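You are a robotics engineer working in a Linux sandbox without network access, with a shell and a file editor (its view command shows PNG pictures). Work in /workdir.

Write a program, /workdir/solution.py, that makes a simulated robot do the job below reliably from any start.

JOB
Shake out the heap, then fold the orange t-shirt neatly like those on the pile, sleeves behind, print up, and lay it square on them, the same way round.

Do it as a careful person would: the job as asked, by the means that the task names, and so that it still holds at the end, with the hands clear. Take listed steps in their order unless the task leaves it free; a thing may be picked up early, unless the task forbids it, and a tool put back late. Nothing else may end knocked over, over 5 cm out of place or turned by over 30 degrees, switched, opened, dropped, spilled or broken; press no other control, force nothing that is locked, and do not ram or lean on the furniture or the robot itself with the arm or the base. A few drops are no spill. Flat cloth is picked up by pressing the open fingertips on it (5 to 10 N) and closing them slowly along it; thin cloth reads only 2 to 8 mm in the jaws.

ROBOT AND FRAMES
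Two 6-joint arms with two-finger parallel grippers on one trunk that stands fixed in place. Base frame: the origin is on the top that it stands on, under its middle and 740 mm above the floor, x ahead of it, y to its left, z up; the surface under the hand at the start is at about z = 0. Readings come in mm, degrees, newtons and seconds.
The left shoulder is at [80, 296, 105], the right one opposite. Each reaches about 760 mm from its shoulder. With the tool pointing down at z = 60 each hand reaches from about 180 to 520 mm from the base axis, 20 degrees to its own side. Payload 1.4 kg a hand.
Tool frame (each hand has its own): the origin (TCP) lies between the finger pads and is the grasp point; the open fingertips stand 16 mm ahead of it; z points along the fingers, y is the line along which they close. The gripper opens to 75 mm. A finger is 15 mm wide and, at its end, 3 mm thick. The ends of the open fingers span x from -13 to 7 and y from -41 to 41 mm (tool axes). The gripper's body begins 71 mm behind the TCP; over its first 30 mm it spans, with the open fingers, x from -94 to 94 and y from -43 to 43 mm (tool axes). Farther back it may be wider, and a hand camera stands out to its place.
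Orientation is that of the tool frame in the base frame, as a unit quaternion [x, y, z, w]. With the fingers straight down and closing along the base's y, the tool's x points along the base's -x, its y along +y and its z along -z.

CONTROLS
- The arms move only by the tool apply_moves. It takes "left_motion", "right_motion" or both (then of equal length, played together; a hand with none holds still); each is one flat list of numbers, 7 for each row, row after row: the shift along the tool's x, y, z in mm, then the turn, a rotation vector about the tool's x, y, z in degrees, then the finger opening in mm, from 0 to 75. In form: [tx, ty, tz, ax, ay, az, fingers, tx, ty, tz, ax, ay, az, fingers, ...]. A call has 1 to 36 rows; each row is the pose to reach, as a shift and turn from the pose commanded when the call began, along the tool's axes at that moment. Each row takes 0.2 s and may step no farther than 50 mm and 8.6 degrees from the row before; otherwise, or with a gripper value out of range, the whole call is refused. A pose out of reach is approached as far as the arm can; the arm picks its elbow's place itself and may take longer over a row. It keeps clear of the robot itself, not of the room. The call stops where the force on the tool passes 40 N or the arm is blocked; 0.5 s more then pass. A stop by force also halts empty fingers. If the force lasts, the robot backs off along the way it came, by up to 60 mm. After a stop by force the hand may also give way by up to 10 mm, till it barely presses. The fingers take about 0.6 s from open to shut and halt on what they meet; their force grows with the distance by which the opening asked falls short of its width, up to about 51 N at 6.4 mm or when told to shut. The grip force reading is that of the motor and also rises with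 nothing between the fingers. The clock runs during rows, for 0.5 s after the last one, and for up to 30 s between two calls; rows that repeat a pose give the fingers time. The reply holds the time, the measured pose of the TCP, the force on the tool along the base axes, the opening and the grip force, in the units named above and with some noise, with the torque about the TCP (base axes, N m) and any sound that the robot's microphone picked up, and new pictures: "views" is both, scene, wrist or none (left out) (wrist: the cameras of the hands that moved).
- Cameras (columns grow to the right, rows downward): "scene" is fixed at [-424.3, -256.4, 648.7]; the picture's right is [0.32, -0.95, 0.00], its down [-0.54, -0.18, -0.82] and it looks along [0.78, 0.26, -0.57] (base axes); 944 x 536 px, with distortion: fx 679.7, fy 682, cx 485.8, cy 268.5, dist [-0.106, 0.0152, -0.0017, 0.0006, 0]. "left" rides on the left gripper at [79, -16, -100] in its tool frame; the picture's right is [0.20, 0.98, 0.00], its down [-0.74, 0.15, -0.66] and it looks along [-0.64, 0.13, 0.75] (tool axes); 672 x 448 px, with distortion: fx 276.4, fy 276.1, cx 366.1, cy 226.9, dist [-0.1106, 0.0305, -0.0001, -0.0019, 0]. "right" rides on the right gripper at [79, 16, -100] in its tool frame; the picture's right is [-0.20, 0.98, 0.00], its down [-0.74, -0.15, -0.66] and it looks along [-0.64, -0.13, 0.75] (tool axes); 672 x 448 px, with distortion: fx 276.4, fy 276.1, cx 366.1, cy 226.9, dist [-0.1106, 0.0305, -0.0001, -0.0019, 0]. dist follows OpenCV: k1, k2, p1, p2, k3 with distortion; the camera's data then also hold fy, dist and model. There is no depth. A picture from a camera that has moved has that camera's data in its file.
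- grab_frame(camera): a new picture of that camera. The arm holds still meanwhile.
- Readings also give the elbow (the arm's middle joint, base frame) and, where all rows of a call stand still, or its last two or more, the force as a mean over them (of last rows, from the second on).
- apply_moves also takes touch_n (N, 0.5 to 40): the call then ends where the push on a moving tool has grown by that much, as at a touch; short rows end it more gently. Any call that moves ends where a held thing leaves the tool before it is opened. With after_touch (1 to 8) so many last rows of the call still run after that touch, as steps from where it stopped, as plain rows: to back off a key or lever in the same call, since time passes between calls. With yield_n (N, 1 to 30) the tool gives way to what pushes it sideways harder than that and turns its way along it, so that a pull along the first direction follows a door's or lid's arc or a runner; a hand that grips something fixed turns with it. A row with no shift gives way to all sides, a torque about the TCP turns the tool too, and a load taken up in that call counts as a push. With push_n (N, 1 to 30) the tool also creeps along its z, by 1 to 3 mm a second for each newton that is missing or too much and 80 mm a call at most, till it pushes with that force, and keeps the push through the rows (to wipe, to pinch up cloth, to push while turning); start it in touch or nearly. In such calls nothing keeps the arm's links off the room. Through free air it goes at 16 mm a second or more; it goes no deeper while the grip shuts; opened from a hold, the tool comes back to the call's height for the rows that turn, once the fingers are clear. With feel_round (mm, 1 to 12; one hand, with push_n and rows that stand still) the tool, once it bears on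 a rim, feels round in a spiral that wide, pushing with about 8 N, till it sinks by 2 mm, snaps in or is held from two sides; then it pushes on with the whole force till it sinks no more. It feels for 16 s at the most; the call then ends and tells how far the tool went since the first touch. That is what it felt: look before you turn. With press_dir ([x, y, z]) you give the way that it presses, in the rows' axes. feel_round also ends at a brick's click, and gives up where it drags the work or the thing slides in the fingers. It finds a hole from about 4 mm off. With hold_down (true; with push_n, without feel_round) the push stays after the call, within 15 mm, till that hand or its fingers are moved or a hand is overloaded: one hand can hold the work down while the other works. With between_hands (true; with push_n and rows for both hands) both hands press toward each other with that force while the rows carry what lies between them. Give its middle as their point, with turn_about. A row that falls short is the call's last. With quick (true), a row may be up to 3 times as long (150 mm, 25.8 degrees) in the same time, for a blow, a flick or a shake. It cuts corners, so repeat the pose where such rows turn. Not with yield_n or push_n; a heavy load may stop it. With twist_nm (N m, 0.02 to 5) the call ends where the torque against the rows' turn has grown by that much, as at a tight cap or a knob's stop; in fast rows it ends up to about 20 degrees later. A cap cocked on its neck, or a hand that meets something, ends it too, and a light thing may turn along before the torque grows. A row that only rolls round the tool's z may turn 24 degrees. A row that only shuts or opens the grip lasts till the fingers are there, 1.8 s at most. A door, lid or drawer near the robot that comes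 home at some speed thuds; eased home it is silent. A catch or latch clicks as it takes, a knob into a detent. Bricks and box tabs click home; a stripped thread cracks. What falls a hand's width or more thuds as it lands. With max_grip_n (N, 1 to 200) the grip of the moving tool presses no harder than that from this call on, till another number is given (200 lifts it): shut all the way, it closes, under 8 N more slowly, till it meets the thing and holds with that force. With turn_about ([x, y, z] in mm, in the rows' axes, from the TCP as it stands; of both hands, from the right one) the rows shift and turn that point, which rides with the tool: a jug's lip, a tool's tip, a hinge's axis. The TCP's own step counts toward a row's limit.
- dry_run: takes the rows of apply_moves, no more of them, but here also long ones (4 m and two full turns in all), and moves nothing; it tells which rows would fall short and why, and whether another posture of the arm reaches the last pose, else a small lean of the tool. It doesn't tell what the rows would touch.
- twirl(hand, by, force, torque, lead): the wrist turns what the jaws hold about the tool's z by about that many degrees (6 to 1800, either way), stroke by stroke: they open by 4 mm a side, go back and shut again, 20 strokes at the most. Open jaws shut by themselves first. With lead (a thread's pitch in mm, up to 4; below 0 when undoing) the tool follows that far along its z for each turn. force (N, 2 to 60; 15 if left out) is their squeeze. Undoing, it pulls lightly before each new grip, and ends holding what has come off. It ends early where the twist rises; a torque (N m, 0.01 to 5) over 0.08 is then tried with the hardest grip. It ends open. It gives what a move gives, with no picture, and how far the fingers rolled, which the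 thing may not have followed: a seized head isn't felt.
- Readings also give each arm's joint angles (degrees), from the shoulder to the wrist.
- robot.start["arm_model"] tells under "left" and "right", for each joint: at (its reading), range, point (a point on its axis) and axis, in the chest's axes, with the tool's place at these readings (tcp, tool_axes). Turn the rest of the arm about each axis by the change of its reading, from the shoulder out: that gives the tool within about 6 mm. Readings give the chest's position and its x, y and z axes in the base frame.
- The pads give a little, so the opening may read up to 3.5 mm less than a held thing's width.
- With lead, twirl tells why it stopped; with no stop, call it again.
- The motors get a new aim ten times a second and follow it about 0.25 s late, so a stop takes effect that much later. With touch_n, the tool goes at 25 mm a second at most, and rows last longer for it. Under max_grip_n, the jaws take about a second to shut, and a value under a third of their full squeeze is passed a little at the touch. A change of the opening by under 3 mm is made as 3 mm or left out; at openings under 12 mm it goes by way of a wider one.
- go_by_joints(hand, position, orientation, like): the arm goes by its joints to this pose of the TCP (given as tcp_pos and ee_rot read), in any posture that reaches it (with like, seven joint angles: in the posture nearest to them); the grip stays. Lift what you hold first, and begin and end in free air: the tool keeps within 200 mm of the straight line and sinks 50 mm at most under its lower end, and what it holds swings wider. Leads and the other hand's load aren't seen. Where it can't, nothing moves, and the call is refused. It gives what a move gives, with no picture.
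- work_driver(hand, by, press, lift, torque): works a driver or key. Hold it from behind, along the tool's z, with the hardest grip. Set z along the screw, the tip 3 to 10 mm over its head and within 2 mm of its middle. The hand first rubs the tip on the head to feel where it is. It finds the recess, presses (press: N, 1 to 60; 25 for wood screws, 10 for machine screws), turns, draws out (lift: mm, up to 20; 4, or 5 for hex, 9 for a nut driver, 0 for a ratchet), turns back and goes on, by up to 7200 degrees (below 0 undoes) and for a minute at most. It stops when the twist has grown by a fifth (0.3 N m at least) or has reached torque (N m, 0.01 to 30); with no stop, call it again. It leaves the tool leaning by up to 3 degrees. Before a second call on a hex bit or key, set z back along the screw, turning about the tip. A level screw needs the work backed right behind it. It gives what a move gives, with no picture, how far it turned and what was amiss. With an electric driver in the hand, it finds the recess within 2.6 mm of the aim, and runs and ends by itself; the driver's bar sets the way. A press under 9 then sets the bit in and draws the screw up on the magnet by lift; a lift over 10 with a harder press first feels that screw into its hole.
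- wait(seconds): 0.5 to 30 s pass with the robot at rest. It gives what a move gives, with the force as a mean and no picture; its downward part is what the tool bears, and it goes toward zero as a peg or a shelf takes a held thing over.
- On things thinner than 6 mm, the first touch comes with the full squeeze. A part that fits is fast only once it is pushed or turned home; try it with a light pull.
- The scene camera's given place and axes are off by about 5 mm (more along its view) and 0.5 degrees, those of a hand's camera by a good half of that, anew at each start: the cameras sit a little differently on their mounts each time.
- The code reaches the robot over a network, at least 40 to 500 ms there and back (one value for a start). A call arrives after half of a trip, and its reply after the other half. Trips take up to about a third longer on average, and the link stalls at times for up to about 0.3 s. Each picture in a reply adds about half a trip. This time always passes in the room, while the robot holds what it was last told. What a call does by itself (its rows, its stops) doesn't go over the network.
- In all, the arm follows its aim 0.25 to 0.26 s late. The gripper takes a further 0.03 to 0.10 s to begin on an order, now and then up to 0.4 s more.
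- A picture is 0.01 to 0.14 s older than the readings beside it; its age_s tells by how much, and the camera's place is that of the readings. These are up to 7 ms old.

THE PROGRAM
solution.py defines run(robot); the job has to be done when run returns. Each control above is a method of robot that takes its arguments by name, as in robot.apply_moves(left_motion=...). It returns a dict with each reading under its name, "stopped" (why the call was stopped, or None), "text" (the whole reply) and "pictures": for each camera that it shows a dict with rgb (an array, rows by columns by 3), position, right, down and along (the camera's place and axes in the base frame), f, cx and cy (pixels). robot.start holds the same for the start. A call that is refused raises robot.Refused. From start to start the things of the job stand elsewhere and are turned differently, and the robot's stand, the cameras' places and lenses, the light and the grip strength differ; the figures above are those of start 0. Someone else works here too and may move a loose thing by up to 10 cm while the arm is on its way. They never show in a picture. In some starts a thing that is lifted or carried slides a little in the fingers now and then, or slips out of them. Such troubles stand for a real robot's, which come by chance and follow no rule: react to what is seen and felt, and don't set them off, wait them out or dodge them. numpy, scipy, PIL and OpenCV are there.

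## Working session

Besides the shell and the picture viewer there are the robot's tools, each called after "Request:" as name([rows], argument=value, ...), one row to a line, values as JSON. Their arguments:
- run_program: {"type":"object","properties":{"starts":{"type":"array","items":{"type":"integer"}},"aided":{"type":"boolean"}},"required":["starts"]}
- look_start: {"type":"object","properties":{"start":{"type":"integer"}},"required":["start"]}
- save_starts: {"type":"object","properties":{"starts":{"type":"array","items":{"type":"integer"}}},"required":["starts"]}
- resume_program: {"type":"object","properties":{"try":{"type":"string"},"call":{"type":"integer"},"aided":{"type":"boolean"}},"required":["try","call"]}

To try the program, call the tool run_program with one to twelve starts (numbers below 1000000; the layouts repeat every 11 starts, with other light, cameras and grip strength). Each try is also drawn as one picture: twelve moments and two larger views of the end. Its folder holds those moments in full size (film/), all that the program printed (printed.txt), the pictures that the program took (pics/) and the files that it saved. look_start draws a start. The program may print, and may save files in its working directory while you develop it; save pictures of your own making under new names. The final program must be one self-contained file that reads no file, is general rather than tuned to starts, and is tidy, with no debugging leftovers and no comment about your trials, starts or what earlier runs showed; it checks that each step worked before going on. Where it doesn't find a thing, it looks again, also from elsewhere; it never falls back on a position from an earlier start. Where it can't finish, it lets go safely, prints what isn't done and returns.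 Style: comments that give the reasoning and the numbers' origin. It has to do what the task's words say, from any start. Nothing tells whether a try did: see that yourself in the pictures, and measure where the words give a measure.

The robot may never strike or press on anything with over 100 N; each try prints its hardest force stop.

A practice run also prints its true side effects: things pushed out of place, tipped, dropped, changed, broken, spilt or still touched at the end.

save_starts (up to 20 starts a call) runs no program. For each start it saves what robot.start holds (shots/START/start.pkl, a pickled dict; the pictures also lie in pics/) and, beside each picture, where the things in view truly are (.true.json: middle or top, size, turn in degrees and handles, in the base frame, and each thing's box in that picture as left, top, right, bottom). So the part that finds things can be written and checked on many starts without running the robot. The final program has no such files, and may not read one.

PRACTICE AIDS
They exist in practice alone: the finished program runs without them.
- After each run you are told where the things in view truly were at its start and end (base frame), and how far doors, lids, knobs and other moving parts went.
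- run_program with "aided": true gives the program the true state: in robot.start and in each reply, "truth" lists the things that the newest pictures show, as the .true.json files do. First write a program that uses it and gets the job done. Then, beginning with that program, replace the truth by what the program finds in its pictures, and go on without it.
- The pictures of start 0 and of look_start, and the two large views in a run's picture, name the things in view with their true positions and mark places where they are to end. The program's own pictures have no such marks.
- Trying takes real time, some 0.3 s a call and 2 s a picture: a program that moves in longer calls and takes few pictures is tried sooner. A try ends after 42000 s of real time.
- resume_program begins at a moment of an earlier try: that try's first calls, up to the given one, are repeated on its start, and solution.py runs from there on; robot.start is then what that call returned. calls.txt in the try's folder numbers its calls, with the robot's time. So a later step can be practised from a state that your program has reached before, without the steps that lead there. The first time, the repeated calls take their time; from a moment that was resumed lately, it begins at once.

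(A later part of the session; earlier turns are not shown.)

```bash
cd /workdir; cat src/a_motion.py
```

```text
import itertools

import cv2
import numpy as np
from scipy import ndimage
from scipy.spatial.transform import Rotation

HANDS = ("left", "right")
OTHER = {"left": "right", "right": "left"}
SIDE = {"left": 1.0, "right": -1.0}          # sign of the arm's y
JOINTS = [0, 1, 3, 4, 5, 6]                  # the third of the seven readings is a dummy
TIP = np.array([-3.0, 0.0, 16.0])            # middle of the fingertips' ends, tool frame
OPEN = 75.0
ROW_MM, ROW_DEG = 48.0, 8.3                  # just inside a row's limits of 50 mm and 8.6 degrees


class Trouble(Exception):
    """A step did not work; the message says what was seen or felt."""


class Missed(Trouble):
    """A pinch took no cloth, and everything lies as it did."""


# ---------------------------------------------------------------- geometry

def unit(v):
    v = np.asarray(v, float)
    return v / (np.linalg.norm(v, axis=-1, keepdims=True) + 1e-12)


def heading(v):
    return float(np.degrees(np.arctan2(v[1], v[0])))


def direction(degrees):
    return np.array([np.cos(np.radians(degrees)), np.sin(np.radians(degrees))])


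def wrap(degrees):
    return (degrees + 180.0) % 360.0 - 180.0


def turn(rotvec_degrees):
    return Rotation.from_rotvec(np.radians(rotvec_degrees)).as_matrix()


def turn_between(a, b):
    """Rotation vector (degrees, in a's axes) that takes orientation a to b."""
    return np.degrees(Rotation.from_matrix(a.T @ b).as_rotvec())


def tool(yaw, lean=0.0):
    """Fingers down, closing square to the heading `yaw` and leaning to point that way."""
    return turn([0, 0, yaw]) @ turn([0, 180.0 - lean, 0])


def xyz(xy, z):
    return np.array([xy[0], xy[1], z], float)


# ---------------------------------------------------------------- one arm

class Room:
    """The bounds of the free space over the table, and the robot's fixed parts as balls."""

    def __init__(self):
        self.far, self.left, self.right = 435.0, 440.0, -420.0      # cautious, until measured
        mast = [[0, 0, 30, 55], [0, 0, 90, 40], [-25, 0, 170, 30], [-50, 0, 250, 30]]
        # Shoulders and foot plates, with the 30 mm that the robot itself keeps from them.
        bases = [[60, side * y, z, r] for side in (1, -1) for y, z, r in ((300, 97, 78), (228, 0, 72), (372, 0, 72))]
        self.fixed = np.array(mast + bases, float)
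        self.caution = 0.0              # more clearance, for a move that is tried again


class Arm:
    """Kinematics of one arm, both as the motors read it and as it truly stands."""

    # Balls that cover the hand, tool frame: x, y, z, radius (from the gripper's stated spans).
    HAND = np.array([[-45, 0, -160, 38], [-45, 0, -115, 40], [-70, 32, -72, 24], [-70, -32, -72, 24],
                     [-15, 25, -62, 26], [-15, -25, -62, 26], [30, 0, -110, 16], [85, 0, -105, 16],
                     [-3, 22, -14, 20], [-3, -22, -14, 20]], float)

    def __init__(self, name, start, room):
        model, chest = start["arm_model"][name], np.array(start["chest position"])
        self.name, self.room = name, room
        self.zero = np.array(model["at"])[JOINTS]
        self.limits = np.array(model["range"])[JOINTS] + [2.0, -2.0]
        self.limits[2, 0] = 25.0            # the arm is straight at 12 degrees, and rows can't be followed near there
        axes = unit(np.array(model["axis"])[JOINTS])
        self.cross = np.cross(np.eye(3), axes[:, None])
        self.axes, self.points = axes, np.array(model["point"])[JOINTS] + chest
        self.base = self.points[0, :2]
        self.tcp = np.array(model["tcp"]) + chest
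        self.axes0 = Rotation.from_matrix(np.array(model["tool_axes"]).T).as_matrix()
        _, shoulder, elbow, wrist, motor, _ = self.points
        ahead = axes[4] * np.sign((motor - wrist) @ axes[4])
        hump = 55 * unit(np.cross(wrist - elbow, axes[2]))     # the forearm starts off the elbow's axis
        balls = [(1, shoulder + f * (elbow - shoulder), 40) for f in (0.25, 0.5, 0.75, 1.0)]
        balls += [(2, elbow + f * (wrist - elbow) + (1 - f) * hump, 40) for f in (0, 0.25, 0.5, 0.75, 1)]
        balls += [(3, motor + 25 * ahead, 42)]
        balls += [(5, self.tcp + self.axes0 @ b[:3], b[3]) for b in self.HAND]
        self.link, self.centres, self.radii = (np.array(v) for v in zip(*balls))
        # What the calibration finds: joint offsets, a shift, and how the camera sits on its mount.
        self.offset, self.shift = np.zeros(6), np.zeros(3)
        self.mount_turn, self.mount_shift = np.zeros(3), np.zeros(3)
        lens = start["pictures"][name]
        place, axes_now = np.array(start[name + "_tcp_pos"]), Rotation.from_quat(start[name + "_ee_rot"]).as_matrix()
        self.lens_at = axes_now.T @ (lens["position"] - place)
        self.lens_axes = axes_now.T @ np.stack([lens["right"], lens["down"], lens["along"]], 1)
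        self.q, self.grip = self.zero.copy(), OPEN         # as commanded
        self.commanded = (place, axes_now)

    def links(self, q):
        """Each link's turn and shift away from the start posture, for rows of joint readings."""
        angle = np.radians(np.atleast_2d(q) - self.zero)[..., None, None]
        own = np.eye(3) + np.sin(angle) * self.cross + (1 - np.cos(angle)) * (self.cross @ self.cross)
        slip = self.points - (own @ self.points[..., None])[..., 0]
        turns, shifts = [own[:, 0]], [slip[:, 0]]
        for i in range(1, 6):
            shifts.append(shifts[-1] + (turns[-1] @ slip[:, i, :, None])[..., 0])
            turns.append(turns[-1] @ own[:, i])
        return np.stack(turns, 1), np.stack(shifts, 1)

    def read_pose(self, q, shift=0.0):
        """TCP, tool axes and the balls' centres, where the robot believes them to be."""
        turns, shifts = self.links(q)
        shifts = shifts + shift
        balls = (turns[:, self.link] @ self.centres[..., None])[..., 0] + shifts[:, self.link]
        return turns[:, 5] @ self.tcp + shifts[:, 5], turns[:, 5] @ self.axes0, balls

    def true_pose(self, q):
        return self.read_pose(q + self.offset, self.shift)

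    def tip(self, q=None):
        tcp, axes, _ = self.true_pose(self.q if q is None else q)
        return tcp[0] + axes[0] @ TIP

    def orientation(self, q=None):
        return self.true_pose(self.q if q is None else q)[1][0]

    def lens(self, tcp, axes):
        return tcp + axes @ (self.lens_at + self.mount_shift), axes @ turn(self.mount_turn) @ self.lens_axes

    def balls(self, q=None):
        return np.c_[self.true_pose(self.q if q is None else q)[2][0], self.radii]

    def crowding(self, q, balls, read, others):
        """By how many mm (or degrees) each clearance is missed.

        The room meets the true `balls`; the robot guards itself by those it has `read`, and `others`."""
        room, r, n = self.room, self.radii, len(balls)
        hand, hand_r = read[:, -len(self.HAND):], self.HAND[:, 3]
        # The elbow swings out behind the table, where the walls have door frames and ledges: more room there.
        aside = r + 45 + 0.6 * np.maximum(-80 - balls[..., 0], 0)
        gaps = [room.far - 12 - r - balls[..., 0], room.left - aside - balls[..., 1],
                balls[..., 1] - aside - room.right, (balls[..., 2] - r - 4)[:, :-2],
                2 * (q - self.limits[:, 0]), 2 * (self.limits[:, 1] - q)]
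        # The margins are those at which dry_run stops objecting, plus a few millimetres.
        for mine, mine_r, theirs, their_r, margin in (
                (read[:, 4:], r[4:], others, r, 31),
                (hand, hand_r, room.fixed[None, :, :3], room.fixed[:, 3], 14),
                (hand, hand_r, read[:, :4], r[:4], 22)):
            apart = np.linalg.norm(mine[:, :, None] - theirs[:, None], axis=-1)
            gaps.append((apart - mine_r[:, None] - their_r - margin - room.caution).min(2).reshape(n, -1))
        return np.maximum(-np.hstack(gaps), 0)


def reach(tip, axes, firm=(0.6, 0.2, 0.4), exact=3.0):
    """Task: the fingertips at `tip`. The orientation gives way, most easily about the closing line."""
    def task(tcp, now):
        return np.hstack([exact * (tcp + now @ TIP - tip), turn_between(axes, now) * firm])
    return task


# ---------------------------------------------------------------- both arms

class Mover:
    """Plans paths in joint space and plays them as rows."""

    def __init__(self, robot):
        self.robot, self.reply, self.room = robot, robot.start, Room()
        self.arms = {h: Arm(h, robot.start, self.room) for h in HANDS}
        self.adrift = set(HANDS)
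        self.anchor()

    def joints(self, h):
        return np.array(self.reply[h + "_joint angles"])[JOINTS]

    def take_reading(self, h):
        self.arms[h].q = self.joints(h)
        self.arms[h].commanded = (np.array(self.reply[h + "_tcp_pos"]), Rotation.from_quat(self.reply[h + "_ee_rot"]).as_matrix())

    def anchor(self):
        """Rows count from the commanded pose, which can't be read: where it is in doubt, command the present one."""
        for h in sorted(self.adrift):
            self.take_reading(h)
            try:
                self.reply = self.robot.go_by_joints(hand=h, position=list(self.reply[h + "_tcp_pos"]),
                                                     orientation=list(self.reply[h + "_ee_rot"]),
                                                     like=list(self.reply[h + "_joint angles"]))
                self.adrift.remove(h)
            except self.robot.Refused:
                pass            # the measured pose is then the best guess, good to some millimetres

    def solve(self, tasks, near, steps=40):
        """Postures near `near` that best meet each hand's task(tcp, axes) = 0 and keep their clearances.

        A hand without a task stays as it is. Returns the postures and the cost that remains."""
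        hands, n = list(tasks), 6 * len(tasks)
        probe = np.vstack([np.zeros(n), 0.02 * np.eye(n)])
        still = {h: self.arms[h].read_pose(near[h])[2] for h in HANDS if h not in tasks}
        q, best, damping = np.concatenate([near[h] for h in hands]), None, 0.02
        for _ in range(steps):
            tried = dict(zip(hands, np.split(q + probe, len(hands), 1)))
            poses = {h: self.arms[h].true_pose(tried[h]) for h in hands}
            read = {**still, **{h: self.arms[h].read_pose(tried[h])[2] for h in hands}}
            miss = np.hstack([tasks[h](*poses[h][:2]) for h in hands]
                             + [3 * self.arms[h].crowding(tried[h], poses[h][2], read[h], read[OTHER[h]]) for h in hands])
            cost = miss[0] @ miss[0]
            if best is None or cost < best[1]:
                settled = best is not None and best[1] - cost < 1e-3 * cost + 0.01
                best, damping = (q, cost, miss), damping / 3
                if settled:
                    break
            else:
                damping = 6 * damping + 0.05
            slope = (best[2][1:] - best[2][0]) / 0.02
            step = np.linalg.solve(slope @ slope.T + damping * np.eye(n), -slope @ best[2][0])
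            q = best[0] + step * min(1.0, 25.0 / (np.abs(step).max() + 1e-9))
        return {**near, **dict(zip(hands, np.split(best[0], len(hands))))}, best[1]

    def postures(self, aims, near):
        """Postures for {hand: (tip, axes)}."""
        return self.solve({h: reach(*aim) for h, aim in aims.items()}, near)[0]

    def stretch_of(self, h, a, b):
        """The share of one row's limit that the step between two postures takes."""
        tcp, axes, _ = self.arms[h].read_pose(np.array([a, b]))
        return max(np.linalg.norm(tcp[1] - tcp[0]) / ROW_MM, np.linalg.norm(turn_between(*axes)) / ROW_DEG)

    def leg(self, a, b, hands, straight, pace, rows):
        """Postures, one a row, from a to b; the fingertips go straight, or as the joints take them."""
        def blend(f):
            return {h: a[h] + f * (b[h] - a[h]) for h in HANDS}

        quarters = [blend(f) for f in np.linspace(0, 1, 5)]
        length = max(sum(self.stretch_of(h, u[h], v[h]) for u, v in zip(quarters, quarters[1:])) for h in hands)
        n = max(rows, int(np.ceil(1.05 * length / pace)))
        path = [a]
        for k in range(1, n):
            f, guide, tasks = k / n, blend(k / n), {}
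            for h in hands:
                arm = self.arms[h]
                tip = (1 - f) * arm.tip(a[h]) + f * arm.tip(b[h]) if straight else arm.tip(guide[h])
                tasks[h] = reach(tip, arm.orientation(guide[h]), (0.5, 0.5, 0.5), 3.0 if straight else 0.3)
            path.append(self.solve(tasks, {h: path[-1][h] + (b[h] - a[h]) / n for h in HANDS}, 8)[0])
        return path[1:] + [b]

    def move(self, *steps, pace=1.0, **options):
        """Plays steps in one go. A step holds for each moving hand (tip, axes) or a joint posture.

        It may also hold "grip" (one opening, or one a hand), "rows" (at least so many) and "pace"
        (share of the greatest speed). Returns None, or why the robot stopped short."""
        hands = [h for h in HANDS if any(h in s or h in np.atleast_1d(s.get("hold", ())) for s in steps)]
        q = {h: self.arms[h].q for h in HANDS}
        grip = {h: self.arms[h].grip for h in HANDS}
        limit = 3.0 if options.get("quick") else 1.0
        rows = []
        for step in steps:
            aims = {h: step[h] for h in hands if isinstance(step.get(h), tuple)}
            given = {h: np.asarray(step[h], float) for h in hands if h in step and h not in aims}
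            goal = self.postures(aims, {**q, **given}) if aims else {**q, **given}
            path = self.leg(q, goal, hands, step.get("straight", not given), limit * step.get("pace", pace),
                            step.get("rows", 1))
            want = step.get("grip", {})
            want = {**grip, **(want if isinstance(want, dict) else dict.fromkeys(hands, want))}
            for k, there in enumerate(path, 1):
                parts = next(n for n in itertools.count(1) if all(
                    self.stretch_of(h, *pair) < limit for h in hands
                    for pair in itertools.pairwise(np.linspace(q[h], there[h], n + 1))))
                for part in range(1, parts + 1):
                    f = (k - 1 + part / parts) / len(path)
                    rows.append({h: (q[h] + part / parts * (there[h] - q[h]), grip[h] + f * (want[h] - grip[h]))
                                 for h in hands})
                q = there
            grip = want
        for first in range(0, len(rows), 36):
            why = self.play(rows[first:first + 36], options)
            if why:
                return why
        return None

    def play(self, rows, options):
        motions, poses = {}, {}
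        for h in rows[0]:
            place, axes = self.arms[h].commanded
            poses[h] = self.arms[h].read_pose(np.array([row[h][0] for row in rows]))
            table = np.c_[(poses[h][0] - place) @ axes, turn_between(axes, poses[h][1]), [row[h][1] for row in rows]]
            motions[h + "_motion"] = table.ravel().tolist()
        self.reply = self.robot.apply_moves(**motions, **options)
        why = self.reply["stopped"] or ("out of reach" if "out of reach" in self.reply["text"] else None)
        for h in rows[0]:
            arm = self.arms[h]
            arm.q, arm.grip = rows[-1][h]
            arm.commanded = (poses[h][0][-1], poses[h][1][-1])
            if why:
                # The command was cut off near where the hand stands; the next anchor makes that exact.
                self.take_reading(h)
                self.adrift.add(h)
                if arm.grip > 0 or self.reply[h + "_opening"] > 15:
                    arm.grip = float(np.clip(self.reply[h + "_opening"], 0, OPEN))
        return why
```

```bash
cd /workdir; cat src/d_hands.py
```

```text
# ---------------------------------------------------------------- handling cloth

# Joint postures; the arms mirror each other, so one list does for both.
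SURVEY = np.array([7.0, -20, 97, 83, 46, 102])      # camera 440 mm over the table's middle, looking down
PARKED = np.array([-2.0, -30, 100, 82, 90, 0])      # out of the other arm's way


class Hands(Mover):
    """Looks at cloth, pinches it, and carries it."""

    def __init__(self, robot):
        super().__init__(robot)
        self.middle = 0.0           # y of the middle of the work place
        self.wood = {}              # the table's colour, by camera

    def picture(self, camera, data=None):
        data = data or self.grab(camera)
        hand = camera if camera in HANDS else None
        p = Picture(data, hand, self.joints(hand) if hand else None)
        if hand:
            tcp, axes, _ = self.arms[hand].true_pose(p.q)
            p.place, p.axes = self.arms[hand].lens(tcp[0], axes[0])
        balls = [self.arms[h].balls(self.joints(h))[:9 if h == hand else None] for h in HANDS]
        p.free, p.wood = unhidden(p, np.vstack(balls + [self.room.fixed[:4]])), self.wood.get(camera)
        return p

    def grab(self, camera):
        reply = self.robot.grab_frame(camera=camera)
        self.reply = {**self.reply, **reply}
        return reply["pictures"][camera]

    def go(self, *steps, **options):
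        """A move that is to run to its end. Where the robot won't follow, the rest is planned more cautiously."""
        why = self.move(*steps, **options)
        for self.room.caution in (8.0, 20.0):
            if why == "out of reach":
                self.anchor()
                why = self.move({key: value for step in steps for key, value in step.items()})
        self.room.caution = 0.0
        if why:
            raise Trouble("a move was cut short: " + why)

    def natural(self, h, xy, z, yaw=None):
        """An easy pose at this place: leaning away from the arm's base the more the higher it is.

        With `yaw` the hand rolls, as far as it can, to close square to that heading."""
        outward = heading(np.asarray(xy) - self.arms[h].base)
        roll = 0.0 if yaw is None else np.clip(outward - yaw, -108, 108)
        return xyz(xy, z), tool(outward, np.interp(z, [80, 380, 540], [0, 50, 85])) @ turn([0, 0, roll])

    def yaw(self, h):
        """The hand's heading, square to its closing line, counted on from the arm's own without a wrap."""
        arm = self.arms[h]
        outward = heading(arm.tip()[:2] - arm.base)
        return outward + wrap(heading(arm.orientation()[:, 1]) - 90 - outward)

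    def travel(self, goal, grip):
        """Takes empty hands to these postures: together, or one after the other where that keeps them apart."""
        def crowding(steps):
            q, worst = {h: self.arms[h].q for h in HANDS}, 0.0
            for step in steps:
                path = {h: np.linspace(q[h], step.get(h, q[h]), 12) for h in HANDS}
                read = {h: self.arms[h].read_pose(path[h])[2] for h in HANDS}
                worst += sum(self.arms[h].crowding(path[h], self.arms[h].true_pose(path[h])[2], read[h], read[OTHER[h]]).max(1).sum()
                             for h in HANDS)
                q = {**q, **step}
            return worst + 20 * len(steps)

        orders = [[goal]] + [[{h: goal[h]}, goal] for h in goal] + [[{OTHER[h]: PARKED}, {h: goal[h]}, goal] for h in goal]
        self.go(*[{**step, "grip": grip} for step in min(orders, key=crowding)])

    def look_at(self, h, target, height=340.0, offset=(0, 0)):
        """A picture of the target from about so high over it, and so far to the side."""
        arm = self.arms[h]
        lens_at = arm.lens_at + arm.mount_shift
        ray = turn(arm.mount_turn) @ arm.lens_axes @ unit([0, -0.42, 1.0])      # clear of the hand's own fingers

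        def task(tcp, axes):
            place = tcp + axes @ lens_at
            return np.hstack([300 * (axes @ ray - unit(target - place)), (place - target - xyz(offset, height)) * [0.3, 0.3, 0.5]])

        outward = heading(target[:2] - arm.base)
        found = [self.solve({h: task}, {h: np.array([-SIDE[h] * outward, -20, 100, 80, 90, roll]), OTHER[h]: PARKED})
                 for roll in (-90, 0, 90)]
        self.travel(min(found, key=lambda f: f[1])[0], OPEN)
        self.robot.wait(seconds=0.5)
        return self.picture(h)

    def survey(self, z=3.0):
        """The shirt as both hands see it from above, with further looks at what is hidden from there."""
        self.travel(dict.fromkeys(HANDS, SURVEY), OPEN)
        self.robot.wait(seconds=0.5)
        pictures = [self.picture(h) for h in HANDS]
        for _ in range(2):
            sight = Sight(pictures, self.room, z)
            hidden = sight.unseen[sight.unseen[:, 0] > 90]          # nearer than that, no hand can pinch anyway
            if len(hidden) < 8:
                break
            spot = hidden[np.linalg.norm(hidden - sight.centre, axis=1).argmin()]
            pictures.append(self.look_at("left" if spot[1] > 0 else "right", xyz(spot, 0)))
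        self.anchor()
        return Sight(pictures, self.room, z)

    def pinch_postures(self, grasps, turning=0.0):
        """The best postures for {hand: (spot, heading along which it closes)}, and their cost.

        Of a hand's two ways round, that one is preferred which leaves room for `turning` afterwards."""
        choices = []
        for h, (spot, closing) in grasps.items():
            yaw = heading(spot - self.arms[h].base)
            rolls = [roll for roll in wrap(closing + np.array([90, 270]) - yaw) if abs(roll) < 130]
            choices.append([(h, reach(xyz(spot, 0), tool(yaw + roll), (1.5, 0.2, 0.4)),
                             np.array([-SIDE[h] * yaw, 5, 115, 50, 90, np.clip(SIDE[h] * roll, -110, 110)]),
                             0.01 * (yaw + roll + turning + 35 * SIDE[h]) ** 2) for roll in rolls])
        found = []
        for choice in itertools.product(*choices):
            q, cost = self.solve({h: task for h, task, _, _ in choice},
                                 {**dict.fromkeys(HANDS, PARKED), **{h: seed for h, _, seed, _ in choice}})
            found.append((cost + sum(twist for _, _, _, twist in choice), q, cost))
        return min(found, key=lambda f: f[0])[1:]

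    def raised(self, h, z, q=None):
        """The hand's pose with its fingertips at another height."""
        arm = self.arms[h]
        return xyz(arm.tip(q), z), arm.orientation(q)

    def shut(self, hands, poses, opening):
        """Closes the jaws in a second, while the hands follow poses(share closed, extra depth)."""
        # Rows that only shut the grip wait for the fingers, so the push is varied a little from row to row.
        # Cloth that slips along a closing finger is reported as lost, which ends the call: then go on closing.
        for _ in range(4):
            done = 1 - max(self.arms[h].grip for h in hands) / opening
            shares = [share for share in (0.17, 0.34, 0.51, 0.68, 1.0) if share > done + 0.05 or share == 1]
            rows = [{**poses(share, 2.5 * (k % 2)), "grip": opening * (1 - share)} for k, share in enumerate(shares, 1)]
            if not self.move(poses(done, 0), *rows, {**poses(1, 0), "rows": 2}):
                return
        raise Trouble("the fingers could not close on the cloth")

    def pinch(self, grasps, opening=40.0, hover=60.0, turning=0.0, toward=None):
        """Presses the open fingertips on the cloth with 7 N (the arm gives 1 mm a newton) and closes them.

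        With `toward`, the finger on that side stays in its place, so that the cloth there isn't drawn."""
        q, cost = self.pinch_postures(grasps, turning)
        if cost > 900:
            raise Trouble("the hands can't get at the cloth there")
        self.travel(self.postures({h: self.raised(h, hover, q[h]) for h in grasps}, q), opening)
        self.go({**{h: self.raised(h, 14, q[h]) for h in grasps}, "pace": 0.6},
                {**{h: self.raised(h, -4, q[h]) for h in grasps}, "rows": 2})
        level = {h: self.arms[h].tip(self.joints(h))[2] for h in grasps}
        slide = {h: np.zeros(2) if toward is None else direction(closing) * np.sign(direction(closing) @ toward) * opening / 2
                 for h, (_, closing) in grasps.items()}
        self.shut(grasps, lambda share, more: {
            h: (xyz(self.arms[h].tip(q[h])[:2] + share * slide[h], level[h] - 7 - more), self.arms[h].orientation(q[h]))
            for h in grasps}, opening)
        if not all(self.holds(h) for h in grasps):
            self.release(list(grasps))
            raise Missed("a pinch took no cloth")

    def scoop(self, h, edge, inward, tilt, bite, opening):
        """Takes a folded edge: the lower finger slides under it and the upper one comes down on it."""
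        axes = turn(tilt * np.cross(xyz(inward, 0), [0, 0, 1])) @ tool(heading(inward) - 90)
        across = axes[:, 1]             # from the lower finger to the upper one

        def pose(depth, z, gap):
            return xyz(edge + depth * inward, z) + (gap / 2 + 2) * across, axes

        outward = heading(edge - self.arms[h].base)
        near = {OTHER[h]: PARKED, h: np.array([-SIDE[h] * outward, 5, 115, 50, 90, SIDE[h] * wrap(heading(inward) - 90 - outward)])}
        self.travel(self.postures({h: pose(-14, 70, opening)}, near), opening)
        self.go({h: pose(-14, 12, opening), "pace": 0.6}, {h: pose(-14, -3, opening), "rows": 2})
        level = self.arms[h].tip(self.joints(h))[2] - pose(0, 0, opening)[0][2]
        self.go({h: pose(bite, level - 4, opening), "rows": 4})
        self.shut([h], lambda share, more: {h: pose(bite, level - 3 - more, opening * (1 - share))}, opening)

    def holds(self, h):
        """Empty jaws read 0, and one doubled layer reads 2 mm."""
        return self.reply[h + "_opening"] > 0.7

    def check_hold(self, hands):
        for h in hands:
            if not self.holds(h):
                raise Trouble("the %s hand holds no cloth" % h)

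    def release(self, hands, opening=30.0, away=(0, 0), height=70.0):
        tips = {h: self.arms[h].tip() for h in hands}
        self.go({**{h: self.raised(h, tips[h][2] + 7) for h in hands}, "grip": opening, "rows": 3},
                {**{h: (xyz(tips[h][:2] + away, tips[h][2] + height), self.arms[h].orientation()) for h in hands}, "pace": 0.7})

    def shake(self, hands, times=2, drop=100.0):
        top = {h: self.arms[h].q for h in hands}
        low = self.postures({h: self.raised(h, self.arms[h].tip()[2] - drop) for h in hands},
                            {h: self.arms[h].q for h in HANDS})
        self.go(*[{h: low[h] for h in hands}, top] * times, {**top, "rows": 2}, quick=True)

    def trail(self, h, x=255.0):
        """Lets the shirt hang from one hand, shakes it, and trails it out along the table."""
        side, (*here, z), y = SIDE[h], self.arms[h].tip(), self.middle
        self.go({h: self.natural(h, here, max(z, 130))}, {h: self.natural(h, np.add(here, [x, y]) / 2, max(z, 350))},
                {h: self.natural(h, (x, y), 510)})
        self.check_hold([h])
        self.shake([h])
        self.check_hold([h])
        self.go({h: self.natural(h, (x, y - side * 170), 410)}, {h: self.natural(h, (x, y + side * 30), 170)},
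                {h: self.natural(h, (x, y + side * 215), 20)})
        self.check_hold([h])
        self.release([h])


class Line:
    """The stretch of cloth between the two hands; they turn with it, so that it isn't twisted."""

    def __init__(self, hands):
        self.hands = hands
        left, right = (hands.arms[h].tip()[:2] for h in HANDS)
        self.centre, self.span = (left + right) / 2, np.linalg.norm(left - right)
        self.heading = 90 + wrap(heading(left - right) - 90)
        self.skew = {h: hands.yaw(h) - self.heading for h in HANDS}

    def at(self, centre, z, along=90.0, span=None):
        half = (span or self.span) / 2 * direction(along)
        return {h: self.hands.natural(h, np.asarray(centre) + SIDE[h] * half, z, along + self.skew[h]) for h in HANDS}

    def hang(self, x, z, longest):
        """Lifts the line, turns it parallel to the wall, and draws it taut."""
        hands, goal = self.hands, np.array([x, self.hands.middle])
        self.span = min(self.span, longest) - 20
        hands.go({h: hands.raised(h, 45) for h in HANDS},
                 self.at(0.7 * self.centre + 0.3 * goal, 0.55 * z, 0.7 * self.heading + 27), self.at(goal, z))
        hands.check_hold(HANDS)
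        hands.move(self.at(goal, z, span=longest), touch_n=4.0)
        self.span = np.linalg.norm(np.subtract(*[hands.arms[h].tip(hands.joints(h)) for h in HANDS])) - 4
        hands.go(self.at(goal, z))
        hands.check_hold(HANDS)

    def lay(self, path, y=0.0):
        """Takes the line through these points (x, z), with a pause for the swing at the first, and lets go."""
        steps = [{**self.at((x, self.hands.middle + y), z), "pace": 0.7} for x, z in path]
        self.hands.go(steps[0], {**steps[0], "rows": 2}, *steps[1:])
        self.hands.check_hold(HANDS)
        self.hands.release(HANDS)
```

```bash
cd /workdir; cat src/e_spread.py; cat src/c_look.py
```

```text
# ---------------------------------------------------------------- shaking out

# The shirt, measured lying flat (mm): its body's width, and from the collar's tips to the print's middle.
BODY, PRINT_DOWN = 280.0, 126.0


class Flat:
    """What is seen of the hem, and of the yoke at the other end if the shirt lies open."""

    def __init__(self, sight):
        self.sight = sight
        self.hem, self.down, self.width, self.hem_misfit = sight.hem(widths=(250, 305))
        self.open = self.face_up = self.ready = False
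        if self.hem_misfit > 5.5 or sight.area < 72000:
            return
        self.top, self.up, yoke_misfit = sight.yoke(-self.down)
        emblem, area = sight.emblem()
        # The whole print covers 4000 mm2; a pleat may hide half of it.
        print_off = np.linalg.norm(self.top - PRINT_DOWN * self.up - emblem) if area > 1200 else np.inf
        self.face_up = print_off < 50
        # A flat yoke or hem fits to 2 or 3 mm, a crumpled one to 5 or more.
        self.open = self.hem_misfit < 4.6 and yoke_misfit < 4.0 and (self.face_up or area <= 1200)
        self.ready = self.open and yoke_misfit < 3.0 and print_off < 22 and (self.top - self.hem) @ self.up > 360
        log('  flat: yoke %.1f print %.0f off %.0f length %.0f' % (yoke_misfit, area, print_off, (self.top - self.hem) @ self.up))

    def at_shoulder(self, across):
        """A place to pinch on the shoulder, so far to the left of the collar's middle."""
        start = self.top - 90 * self.up + across * left_of(self.up)
        return self.sight.border(start, self.up) - 20 * self.up

    def at_hem(self, across):
        """A place to pinch on the hem, so far to the same side; measured from the nearer side edge."""
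        aside = np.sign(across) * (self.width - BODY) / 2 + across
        return self.sight.border(self.hem - 45 * self.down - aside * left_of(self.down), self.down) - 18 * self.down


class Spreader(Hands):
    """Gets from a heap to a shirt that lies flat and print up."""

    bite = 17.0         # how far from the outline a corner is pinched

    def best_grasps(self, grasps, turning=0.0):
        """The grasps, with either hand turned a little where it can't otherwise get there."""
        found = []
        for turns in sorted(itertools.product((0, 35, -35), repeat=len(grasps)), key=np.count_nonzero):
            tried = {h: (spot, closing + t) for (h, (spot, closing)), t in zip(grasps.items(), turns)}
            found.append((self.pinch_postures(tried, turning)[1] + 50 * np.count_nonzero(turns), tried))
            if found[-1][0] < 150:
                break
        return min(found, key=lambda f: f[0])

    def within_reach(self, spot):
        """The nearest place that is clear of the mast and of the wall."""
        return np.array([np.clip(spot[0], 100, self.room.far - 42), spot[1]])

    def corner_grasp(self, sight, corner):
        way = sight.inward(corner)
        return self.within_reach(corner + self.bite * way), heading(way) + 90

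    def pair(self, grasps):
        return dict(zip(HANDS, sorted(grasps, key=lambda g: -g[0][1])))

    def shake_by_one(self, sight, point):
        """Hangs the shirt from the outline's point nearest to this one that a hand can take, and trails it out."""
        for corner in [point] + sorted(sight.outline[::12], key=lambda p: np.linalg.norm(p - point)):
            for h in sorted(HANDS, key=lambda h: -SIDE[h] * (corner[1] - self.middle)):
                cost, grasp = self.best_grasps({h: self.corner_grasp(sight, corner)})
                if cost < 200 and sight.grid.read(sight.depth, grasp[h][0][None]) > 4:
                    show(sight, 'trail', [grasp[h][0]], spy=self.robot)
                    self.pinch(grasp, hover=90)
                    self.trail(h)
                    return h
        raise Trouble("no hand can get at the shirt")

    def spread_by(self, sight, corners):
        """Draws the shirt taut between two corners and lays it down with the rest trailing toward the wall."""
        grasps = self.best_grasps(self.pair([self.corner_grasp(sight, c) for c in corners]))[1]
        show(sight, 'spread', [g[0] for g in grasps.values()], spy=self.robot)
        self.pinch(grasps)
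        line = Line(self)
        line.hang(290, 370, 445)
        log('span', line.span)
        x, far = np.interp(line.span, [260, 440], [135, 185]), self.room.far - 50       # a long line has to clear the arms' feet
        line.lay([(far, 370), (far, 300), (x + 10, 90), (x, 14)])

    def lay_lengthwise(self, sight, grasps):
        """Hangs the shirt by one end and lays it away from the robot.

        It is longer than the table is deep, so a pleat below the print takes up the rest."""
        grasps = self.best_grasps(self.pair(grasps))[1]
        show(sight, 'hem', [g[0] for g in grasps.values()], spy=self.robot)
        self.pinch(grasps, opening=36)
        line, length = Line(self), 365.0
        line.hang(280, length + 35, BODY + 5)
        log('span', line.span)
        self.shake(HANDS, 1)
        near, far = 122.0, self.room.far - 62
        back = (length - 5 - (far - near)) / 2          # the pleat is three layers thick
        turn_at = near + 0.6 * length
        line.lay([(near, length), (near + 60, length - 60), (turn_at, 0.4 * length),
                  (turn_at - back, 0.4 * length - back), (far, 10)])

    def lay_crosswise(self, flat, across):
        """Hangs the shirt by a line along it, and lays it away from the robot with its collar to the right.

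        A line to the left of its middle (seen from above, the collar ahead) keeps the same face up; one
        to the right turns it over. What lies beyond the line hangs down double, so it gets folded."""
        closing, turning = heading(flat.up) + 90, wrap(-90 - heading(flat.up))
        grasps = {"left": (self.within_reach(flat.at_hem(across)), closing),
                  "right": (self.within_reach(flat.at_shoulder(across)), closing)}
        cost, grasps = self.best_grasps(grasps, turning)
        show(flat.sight, 'side%d' % across, [g[0] for g in grasps.values()], [flat.top + YOKE @ [flat.up, left_of(flat.up)]], spy=self.robot); log('cost', cost)
        self.pinch(grasps, opening=36, turning=turning)
        line, depth = Line(self), BODY / 2 + abs(across)
        line.hang(260, depth + 110, 362)
        log('span', line.span)
        self.shake(HANDS, 1, 60)
        far = self.room.far - 56
        near = max(far - depth + 5, 160.0)
        line.lay([(near, depth + 75), (near, depth + 5), (far, 10)])

    def trailing_corners(self, sight, spread):
        """Two corners to go on with, and whether they look like the ends of a hem.

        They are those on the wall's side. Where only one trails after a spread, or a sleeve does,
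        the other is that end of the spread line which is farther from it."""
        x, y = sight.outline.T
        ends = [sight.corner(side * y - 1000 * (x > x.min() + 110)) for side in (1, -1)]
        start = max(x.max() - 130, max(ends[0][0], ends[1][0]) + 35 if spread else 0)
        if x.max() < start + 25:
            return None, False
        corners = [sight.corner(sight.outline @ unit([1.2, side]) - 1000 * (x < start)) for side in (1, -1)]
        gap = np.linalg.norm(corners[0] - corners[1])
        # A trailing sleeve leaves a notch at the armpit; the hem's end has none.
        trailing = sight.outline[x > start].astype(np.float32)
        notch = max(cv2.pointPolygonTest(cv2.convexHull(trailing), tuple(map(float, p)), True) for p in trailing)
        log('  notch %.0f gap %.0f' % (notch, gap), 100 * sight.fill(corners))
        if 235 < gap < 310 and notch < 17 and abs(corners[0][0] - corners[1][0]) < 75:
            return corners, True
        if np.ptp(x) > 255 and gap > 150:
            return corners, False
        tip = max(corners, key=lambda corner: corner[0])
        return [tip, max(ends, key=lambda end: np.linalg.norm(end - tip))], False

    def shake_out(self, sight, rounds=24):
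        """Hanging from any point, a shirt's lowest point is a corner; held by two corners it shows others.

        That leads from corner to corner to the hem, by which the whole shirt can be laid flat."""
        done, tail = [], None           # the steps since the shirt last hung from one hand, and the side it trailed to
        for _ in range(rounds):
            flat, ends, last = Flat(sight), sight.ends(), done[-1] if done else None
            length = np.linalg.norm(ends[0] - ends[1])
            corners, hem_like = self.trailing_corners(sight, last == "spread") if last in ("spread", "lengthwise", "crosswise") else (None, False)
            log('  after', last, 'hem %.1f W %.0f area %.0f ends %.0f' % (flat.hem_misfit, flat.width, sight.area, length), hem_like)
            if flat.ready:
                return flat
            if time.time() - T0 > LIMIT:
                break
            try:
                if flat.open and done.count("crosswise") < 4:
                    self.lay_crosswise(flat, 118 if flat.face_up else -118)
                    done.append("crosswise")
                elif flat.hem_misfit < (3.6 if last in (None, "trail") else 4.6) and sight.area > 50000 and done.count("lengthwise") < 4:
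                    self.lay_lengthwise(sight, [(self.within_reach(flat.at_hem(a)), heading(flat.down)) for a in (118, -118)])
                    done.append("lengthwise")
                elif hem_like and done[-2:] != ["lengthwise"] * 2 and done.count("lengthwise") < 4:
                    self.lay_lengthwise(sight, [self.corner_grasp(sight, c) for c in corners])
                    done.append("lengthwise")
                elif corners and done.count("spread") < 5 or last == "trail" and length > (385 if len(done) == 1 else 340):
                    self.spread_by(sight, corners or ends)
                    done.append("spread")
                else:
                    merit = SIDE[tail] * sight.outline[:, 1] if last == "trail" else np.linalg.norm(sight.outline - sight.centre, axis=1)
                    tail = OTHER[self.shake_by_one(sight, sight.corner(merit))]
                    done = done + ["trail"] if last == "trail" else ["trail"]
                self.bite = Spreader.bite
            except Missed:
                log('MISSED')
                self.bite += 9
                if self.bite > 40:
                    done, self.bite = [], Spreader.bite
            except Trouble as trouble:
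                log('TROUBLE', trouble)
                tail = self.put_down()
                done = ["trail"] if tail else []
            sight = self.survey()
        raise Trouble("the shirt could not be laid flat")

    def put_down(self):
        """Lays down whatever the hands still hold. Returns the side to which it trails from one hand, if it does."""
        self.anchor()
        holding = [h for h in HANDS if self.arms[h].grip == 0 and self.holds(h)]
        idle = [h for h in HANDS if h not in holding]
        if idle:
            self.move({**{h: self.raised(h, max(self.arms[h].tip()[2], 80)) for h in idle}, "grip": 30.0})
        if len(holding) == 1:
            self.move({idle[0]: PARKED, "grip": OPEN})
            try:
                self.trail(holding[0])
                return idle[0]
            except Trouble:
                self.anchor()
        if holding:
            self.move({h: self.natural(h, (240, self.middle + SIDE[h] * 130), 40) for h in holding})
            self.release(holding)
        return None


# ---------------------------------------------------------------- the shirt from above

TABLE = Grid((-40, 470), (-480, 480), 2.0)

# The shirt's top edge from shoulder to shoulder, measured on it lying flat: mm along and across.
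YOKE = np.array([[np.interp(abs(b), [0, 30, 50, 58, 115], [-15, -11, 0, -8, -38]), b] for b in range(-105, 106, 7)])


def biggest(mask):
    labels, count = ndimage.label(mask)
    return labels == 1 + np.bincount(labels.ravel())[1:].argmax() if count else mask


def left_of(u):
    """The direction a quarter turn to the left."""
    return np.asarray(u)[..., ::-1] * [-1.0, 1.0]


def redness(picture, points):
    """About 0 on wood and 1 on the orange cloth; NaN where the picture can't tell."""
    logs = picture.sample(picture.logs(), points)
    tint = blur(chroma(logs), 0.7) - picture.wood
    # The cloth exceeds the wood by 0.35 in log(R/G) and 0.22 in log(G/B); clipped red leaves the second.
    score = np.where(logs[..., 0] < np.log(246), tint[..., 0] / 0.35, np.maximum(tint[..., 0] / 0.35, tint[..., 1] / 0.22))
    grey = morph(morph(tint.sum(-1) < -0.22, cv2.MORPH_OPEN, 2), cv2.MORPH_DILATE, 1)        # the robot, or a wall
    return np.where((picture.sample(picture.free, points) > 0) & ~grey, score, np.nan)


class Sight:
    """The shirt's outline, put together from several pictures, as if it all lay at the height z."""

    def __init__(self, pictures, room, z=3.0, grid=TABLE):
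        self.grid, self.pictures, self.z = grid, pictures, z
        x, y = grid.xy[..., 0], grid.xy[..., 1]
        # Raised cloth hides table behind it, so a spot is cloth only if no camera sees wood there.
        score = np.fmin.reduce([redness(p, grid.at(z)) for p in pictures])
        self.known = np.isfinite(score)
        nearest = ndimage.distance_transform_edt(~self.known, return_distances=False, return_indices=True)
        on_table = (x < room.far + 5) & (y < room.left + 15) & (y > room.right - 15)
        cloth = morph((score[tuple(nearest)] > 0.5) & on_table, cv2.MORPH_OPEN, 1)
        self.mask = ndimage.binary_fill_holes(biggest(morph(cloth, cv2.MORPH_CLOSE, 2)))
        self.area = self.mask.sum() * grid.cell ** 2
        if self.area < 4000:
            raise Trouble("the orange shirt is not to be seen on the table")
        self.centre = grid.xy[self.mask].mean(0)
        contour = max(cv2.findContours(self.mask.astype(np.uint8), cv2.RETR_EXTERNAL, cv2.CHAIN_APPROX_NONE)[0], key=len)
        self.outline = grid.to_xy(contour[:, 0, ::-1])
        self.unseen = self.outline[~self.known[contour[:, 0, 1], contour[:, 0, 0]]]
        self.depth = grid.cell * (ndimage.distance_transform_edt(self.mask) - ndimage.distance_transform_edt(~self.mask))

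    def inward(self, point, radius=35.0):
        """The way into the cloth from a point on its outline."""
        near = self.mask & (np.linalg.norm(self.grid.xy - point, axis=-1) < radius)
        return unit(self.grid.xy[near].mean(0) - point) if near.any() else unit(self.centre - point)

    def farthest(self, way):
        return self.outline[(self.outline @ way).argmax()]

    def fill(self, points):
        """The share of cloth within 30 mm: a half on a straight edge, a quarter at a square corner."""
        patch = disc(30 / self.grid.cell).astype(np.float32)
        return self.grid.read(cv2.filter2D(self.mask.astype(np.float32), -1, patch / patch.sum()), np.asarray(points))

    def corner(self, merit):
        """The point of the outline with the best merit (mm); a square corner gets 25 mm more than an edge."""
        return self.outline[(merit - 100 * self.fill(self.outline)).argmax()]

    def ends(self):
        """The two points of the outline that lie farthest apart, the one to the left first."""
        some = self.outline[::2]
        i, j = np.unravel_index(np.linalg.norm(some[:, None] - some, axis=-1).argmax(), (len(some),) * 2)
        return (some[i], some[j]) if some[i][1] > some[j][1] else (some[j], some[i])

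    def border(self, start, way):
        """Where the cloth ends for good, going from this point in this direction."""
        ray = start + np.arange(0, 400.0)[:, None] * way
        on = np.flatnonzero(self.grid.read(self.depth, ray) > 0)
        if not len(on):
            raise Trouble("the cloth is not where it should be")
        return ray[on[-1]]

    def misfit(self, points):
        """The mean distance of rows of points from the outline; no point counts for more than 12 mm."""
        return np.minimum(np.abs(self.grid.read(self.depth, points)), 12).mean(-1)

    def yoke(self, toward, shape=YOKE):
        """The middle between the collar's tips, the way that the collar points, and the misfit."""
        best = np.array([*self.farthest(toward), heading(toward)])
        for reach_mm, reach_deg in ((84, 20), (8, 4)):
            poses = best + np.array(list(itertools.product(*[np.linspace(-r, r, n) for r, n in (
                (reach_mm, 29), (reach_mm, 29), (reach_deg, 9))])))
            along = direction(poses[:, 2]).T[:, None]
            misfit = self.misfit(poses[:, None, :2] + shape[:, :1] * along + shape[:, 1:] * left_of(along))
            best = poses[misfit.argmin()]
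        return best[:2], direction(best[2]), misfit.min()

    def hem(self, headings=range(0, 360, 2), widths=(235, 305)):
        """The best straight end with two square corners: its middle, outward way, width and misfit."""
        best = (None, None, 0.0, 12.0)
        for u in direction(np.array(headings)).T:
            a, b = self.outline @ u, self.outline @ left_of(u)
            edge = np.median(a[a > a.max() - 16])
            flanks = b[(a < edge - 25) & (a > edge - 70)]
            if len(flanks) and widths[0] < np.ptp(flanks) < widths[1]:
                low, high = np.median(flanks[flanks < flanks.min() + 16]), np.median(flanks[flanks > flanks.max() - 16])
                shape = [(edge, t) for t in np.linspace(low + 20, high - 20, 14)]
                shape += [(edge - t, side) for t in (22, 36, 50, 64) for side in (low, high)]
                misfit = self.misfit(np.array(shape) @ [u, left_of(u)])
                if misfit < best[3]:
                    best = (edge * u + (low + high) / 2 * left_of(u), u, high - low, misfit)
        return best

    def emblem(self):
        """The middle and the area of the print, which is about three times as bright in blue as the cloth."""
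        points, pale = self.grid.at(self.z), []
        for p in self.pictures:
            blue, seen = p.sample(p.logs()[..., 2], points), self.mask & (p.sample(p.free, points) > 0)
            if seen.sum() > 500:
                pale.append(np.where(seen, blue - np.median(blue[seen]) > 0.62, np.nan))
        seen = np.isfinite(pale)
        share = np.nansum(pale, 0) / np.maximum(seen.sum(0), 1)
        blob = ndimage.binary_fill_holes(biggest(morph((share > 0.4) & (self.depth > 6), cv2.MORPH_OPEN, 2)))
        return (self.grid.xy[blob].mean(0) if blob.any() else None), blob.sum() * self.grid.cell ** 2


def measure_room(pictures, room):
    """Sets the room's bounds where the bare wood ends."""
    grid = Grid((100, 560), (-820, 820), 4.0)
    wood = np.any([morph(bare_wood(p, grid)[1], cv2.MORPH_OPEN, 2) for p in pictures], 0)
    wood = biggest(morph(wood, cv2.MORPH_CLOSE, 2))
    x, y = (np.where(wood, grid.xy[..., i], np.nan) for i in (0, 1))
    columns, rows = wood.sum(0) > 20, wood.sum(1) > 60
    room.far = float(np.percentile(np.nanmax(x[:, columns], 0), 60))
    room.left = float(np.percentile(np.nanmax(y[rows], 1), 70))
    room.right = float(np.percentile(np.nanmin(y[rows], 1), 30))
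```

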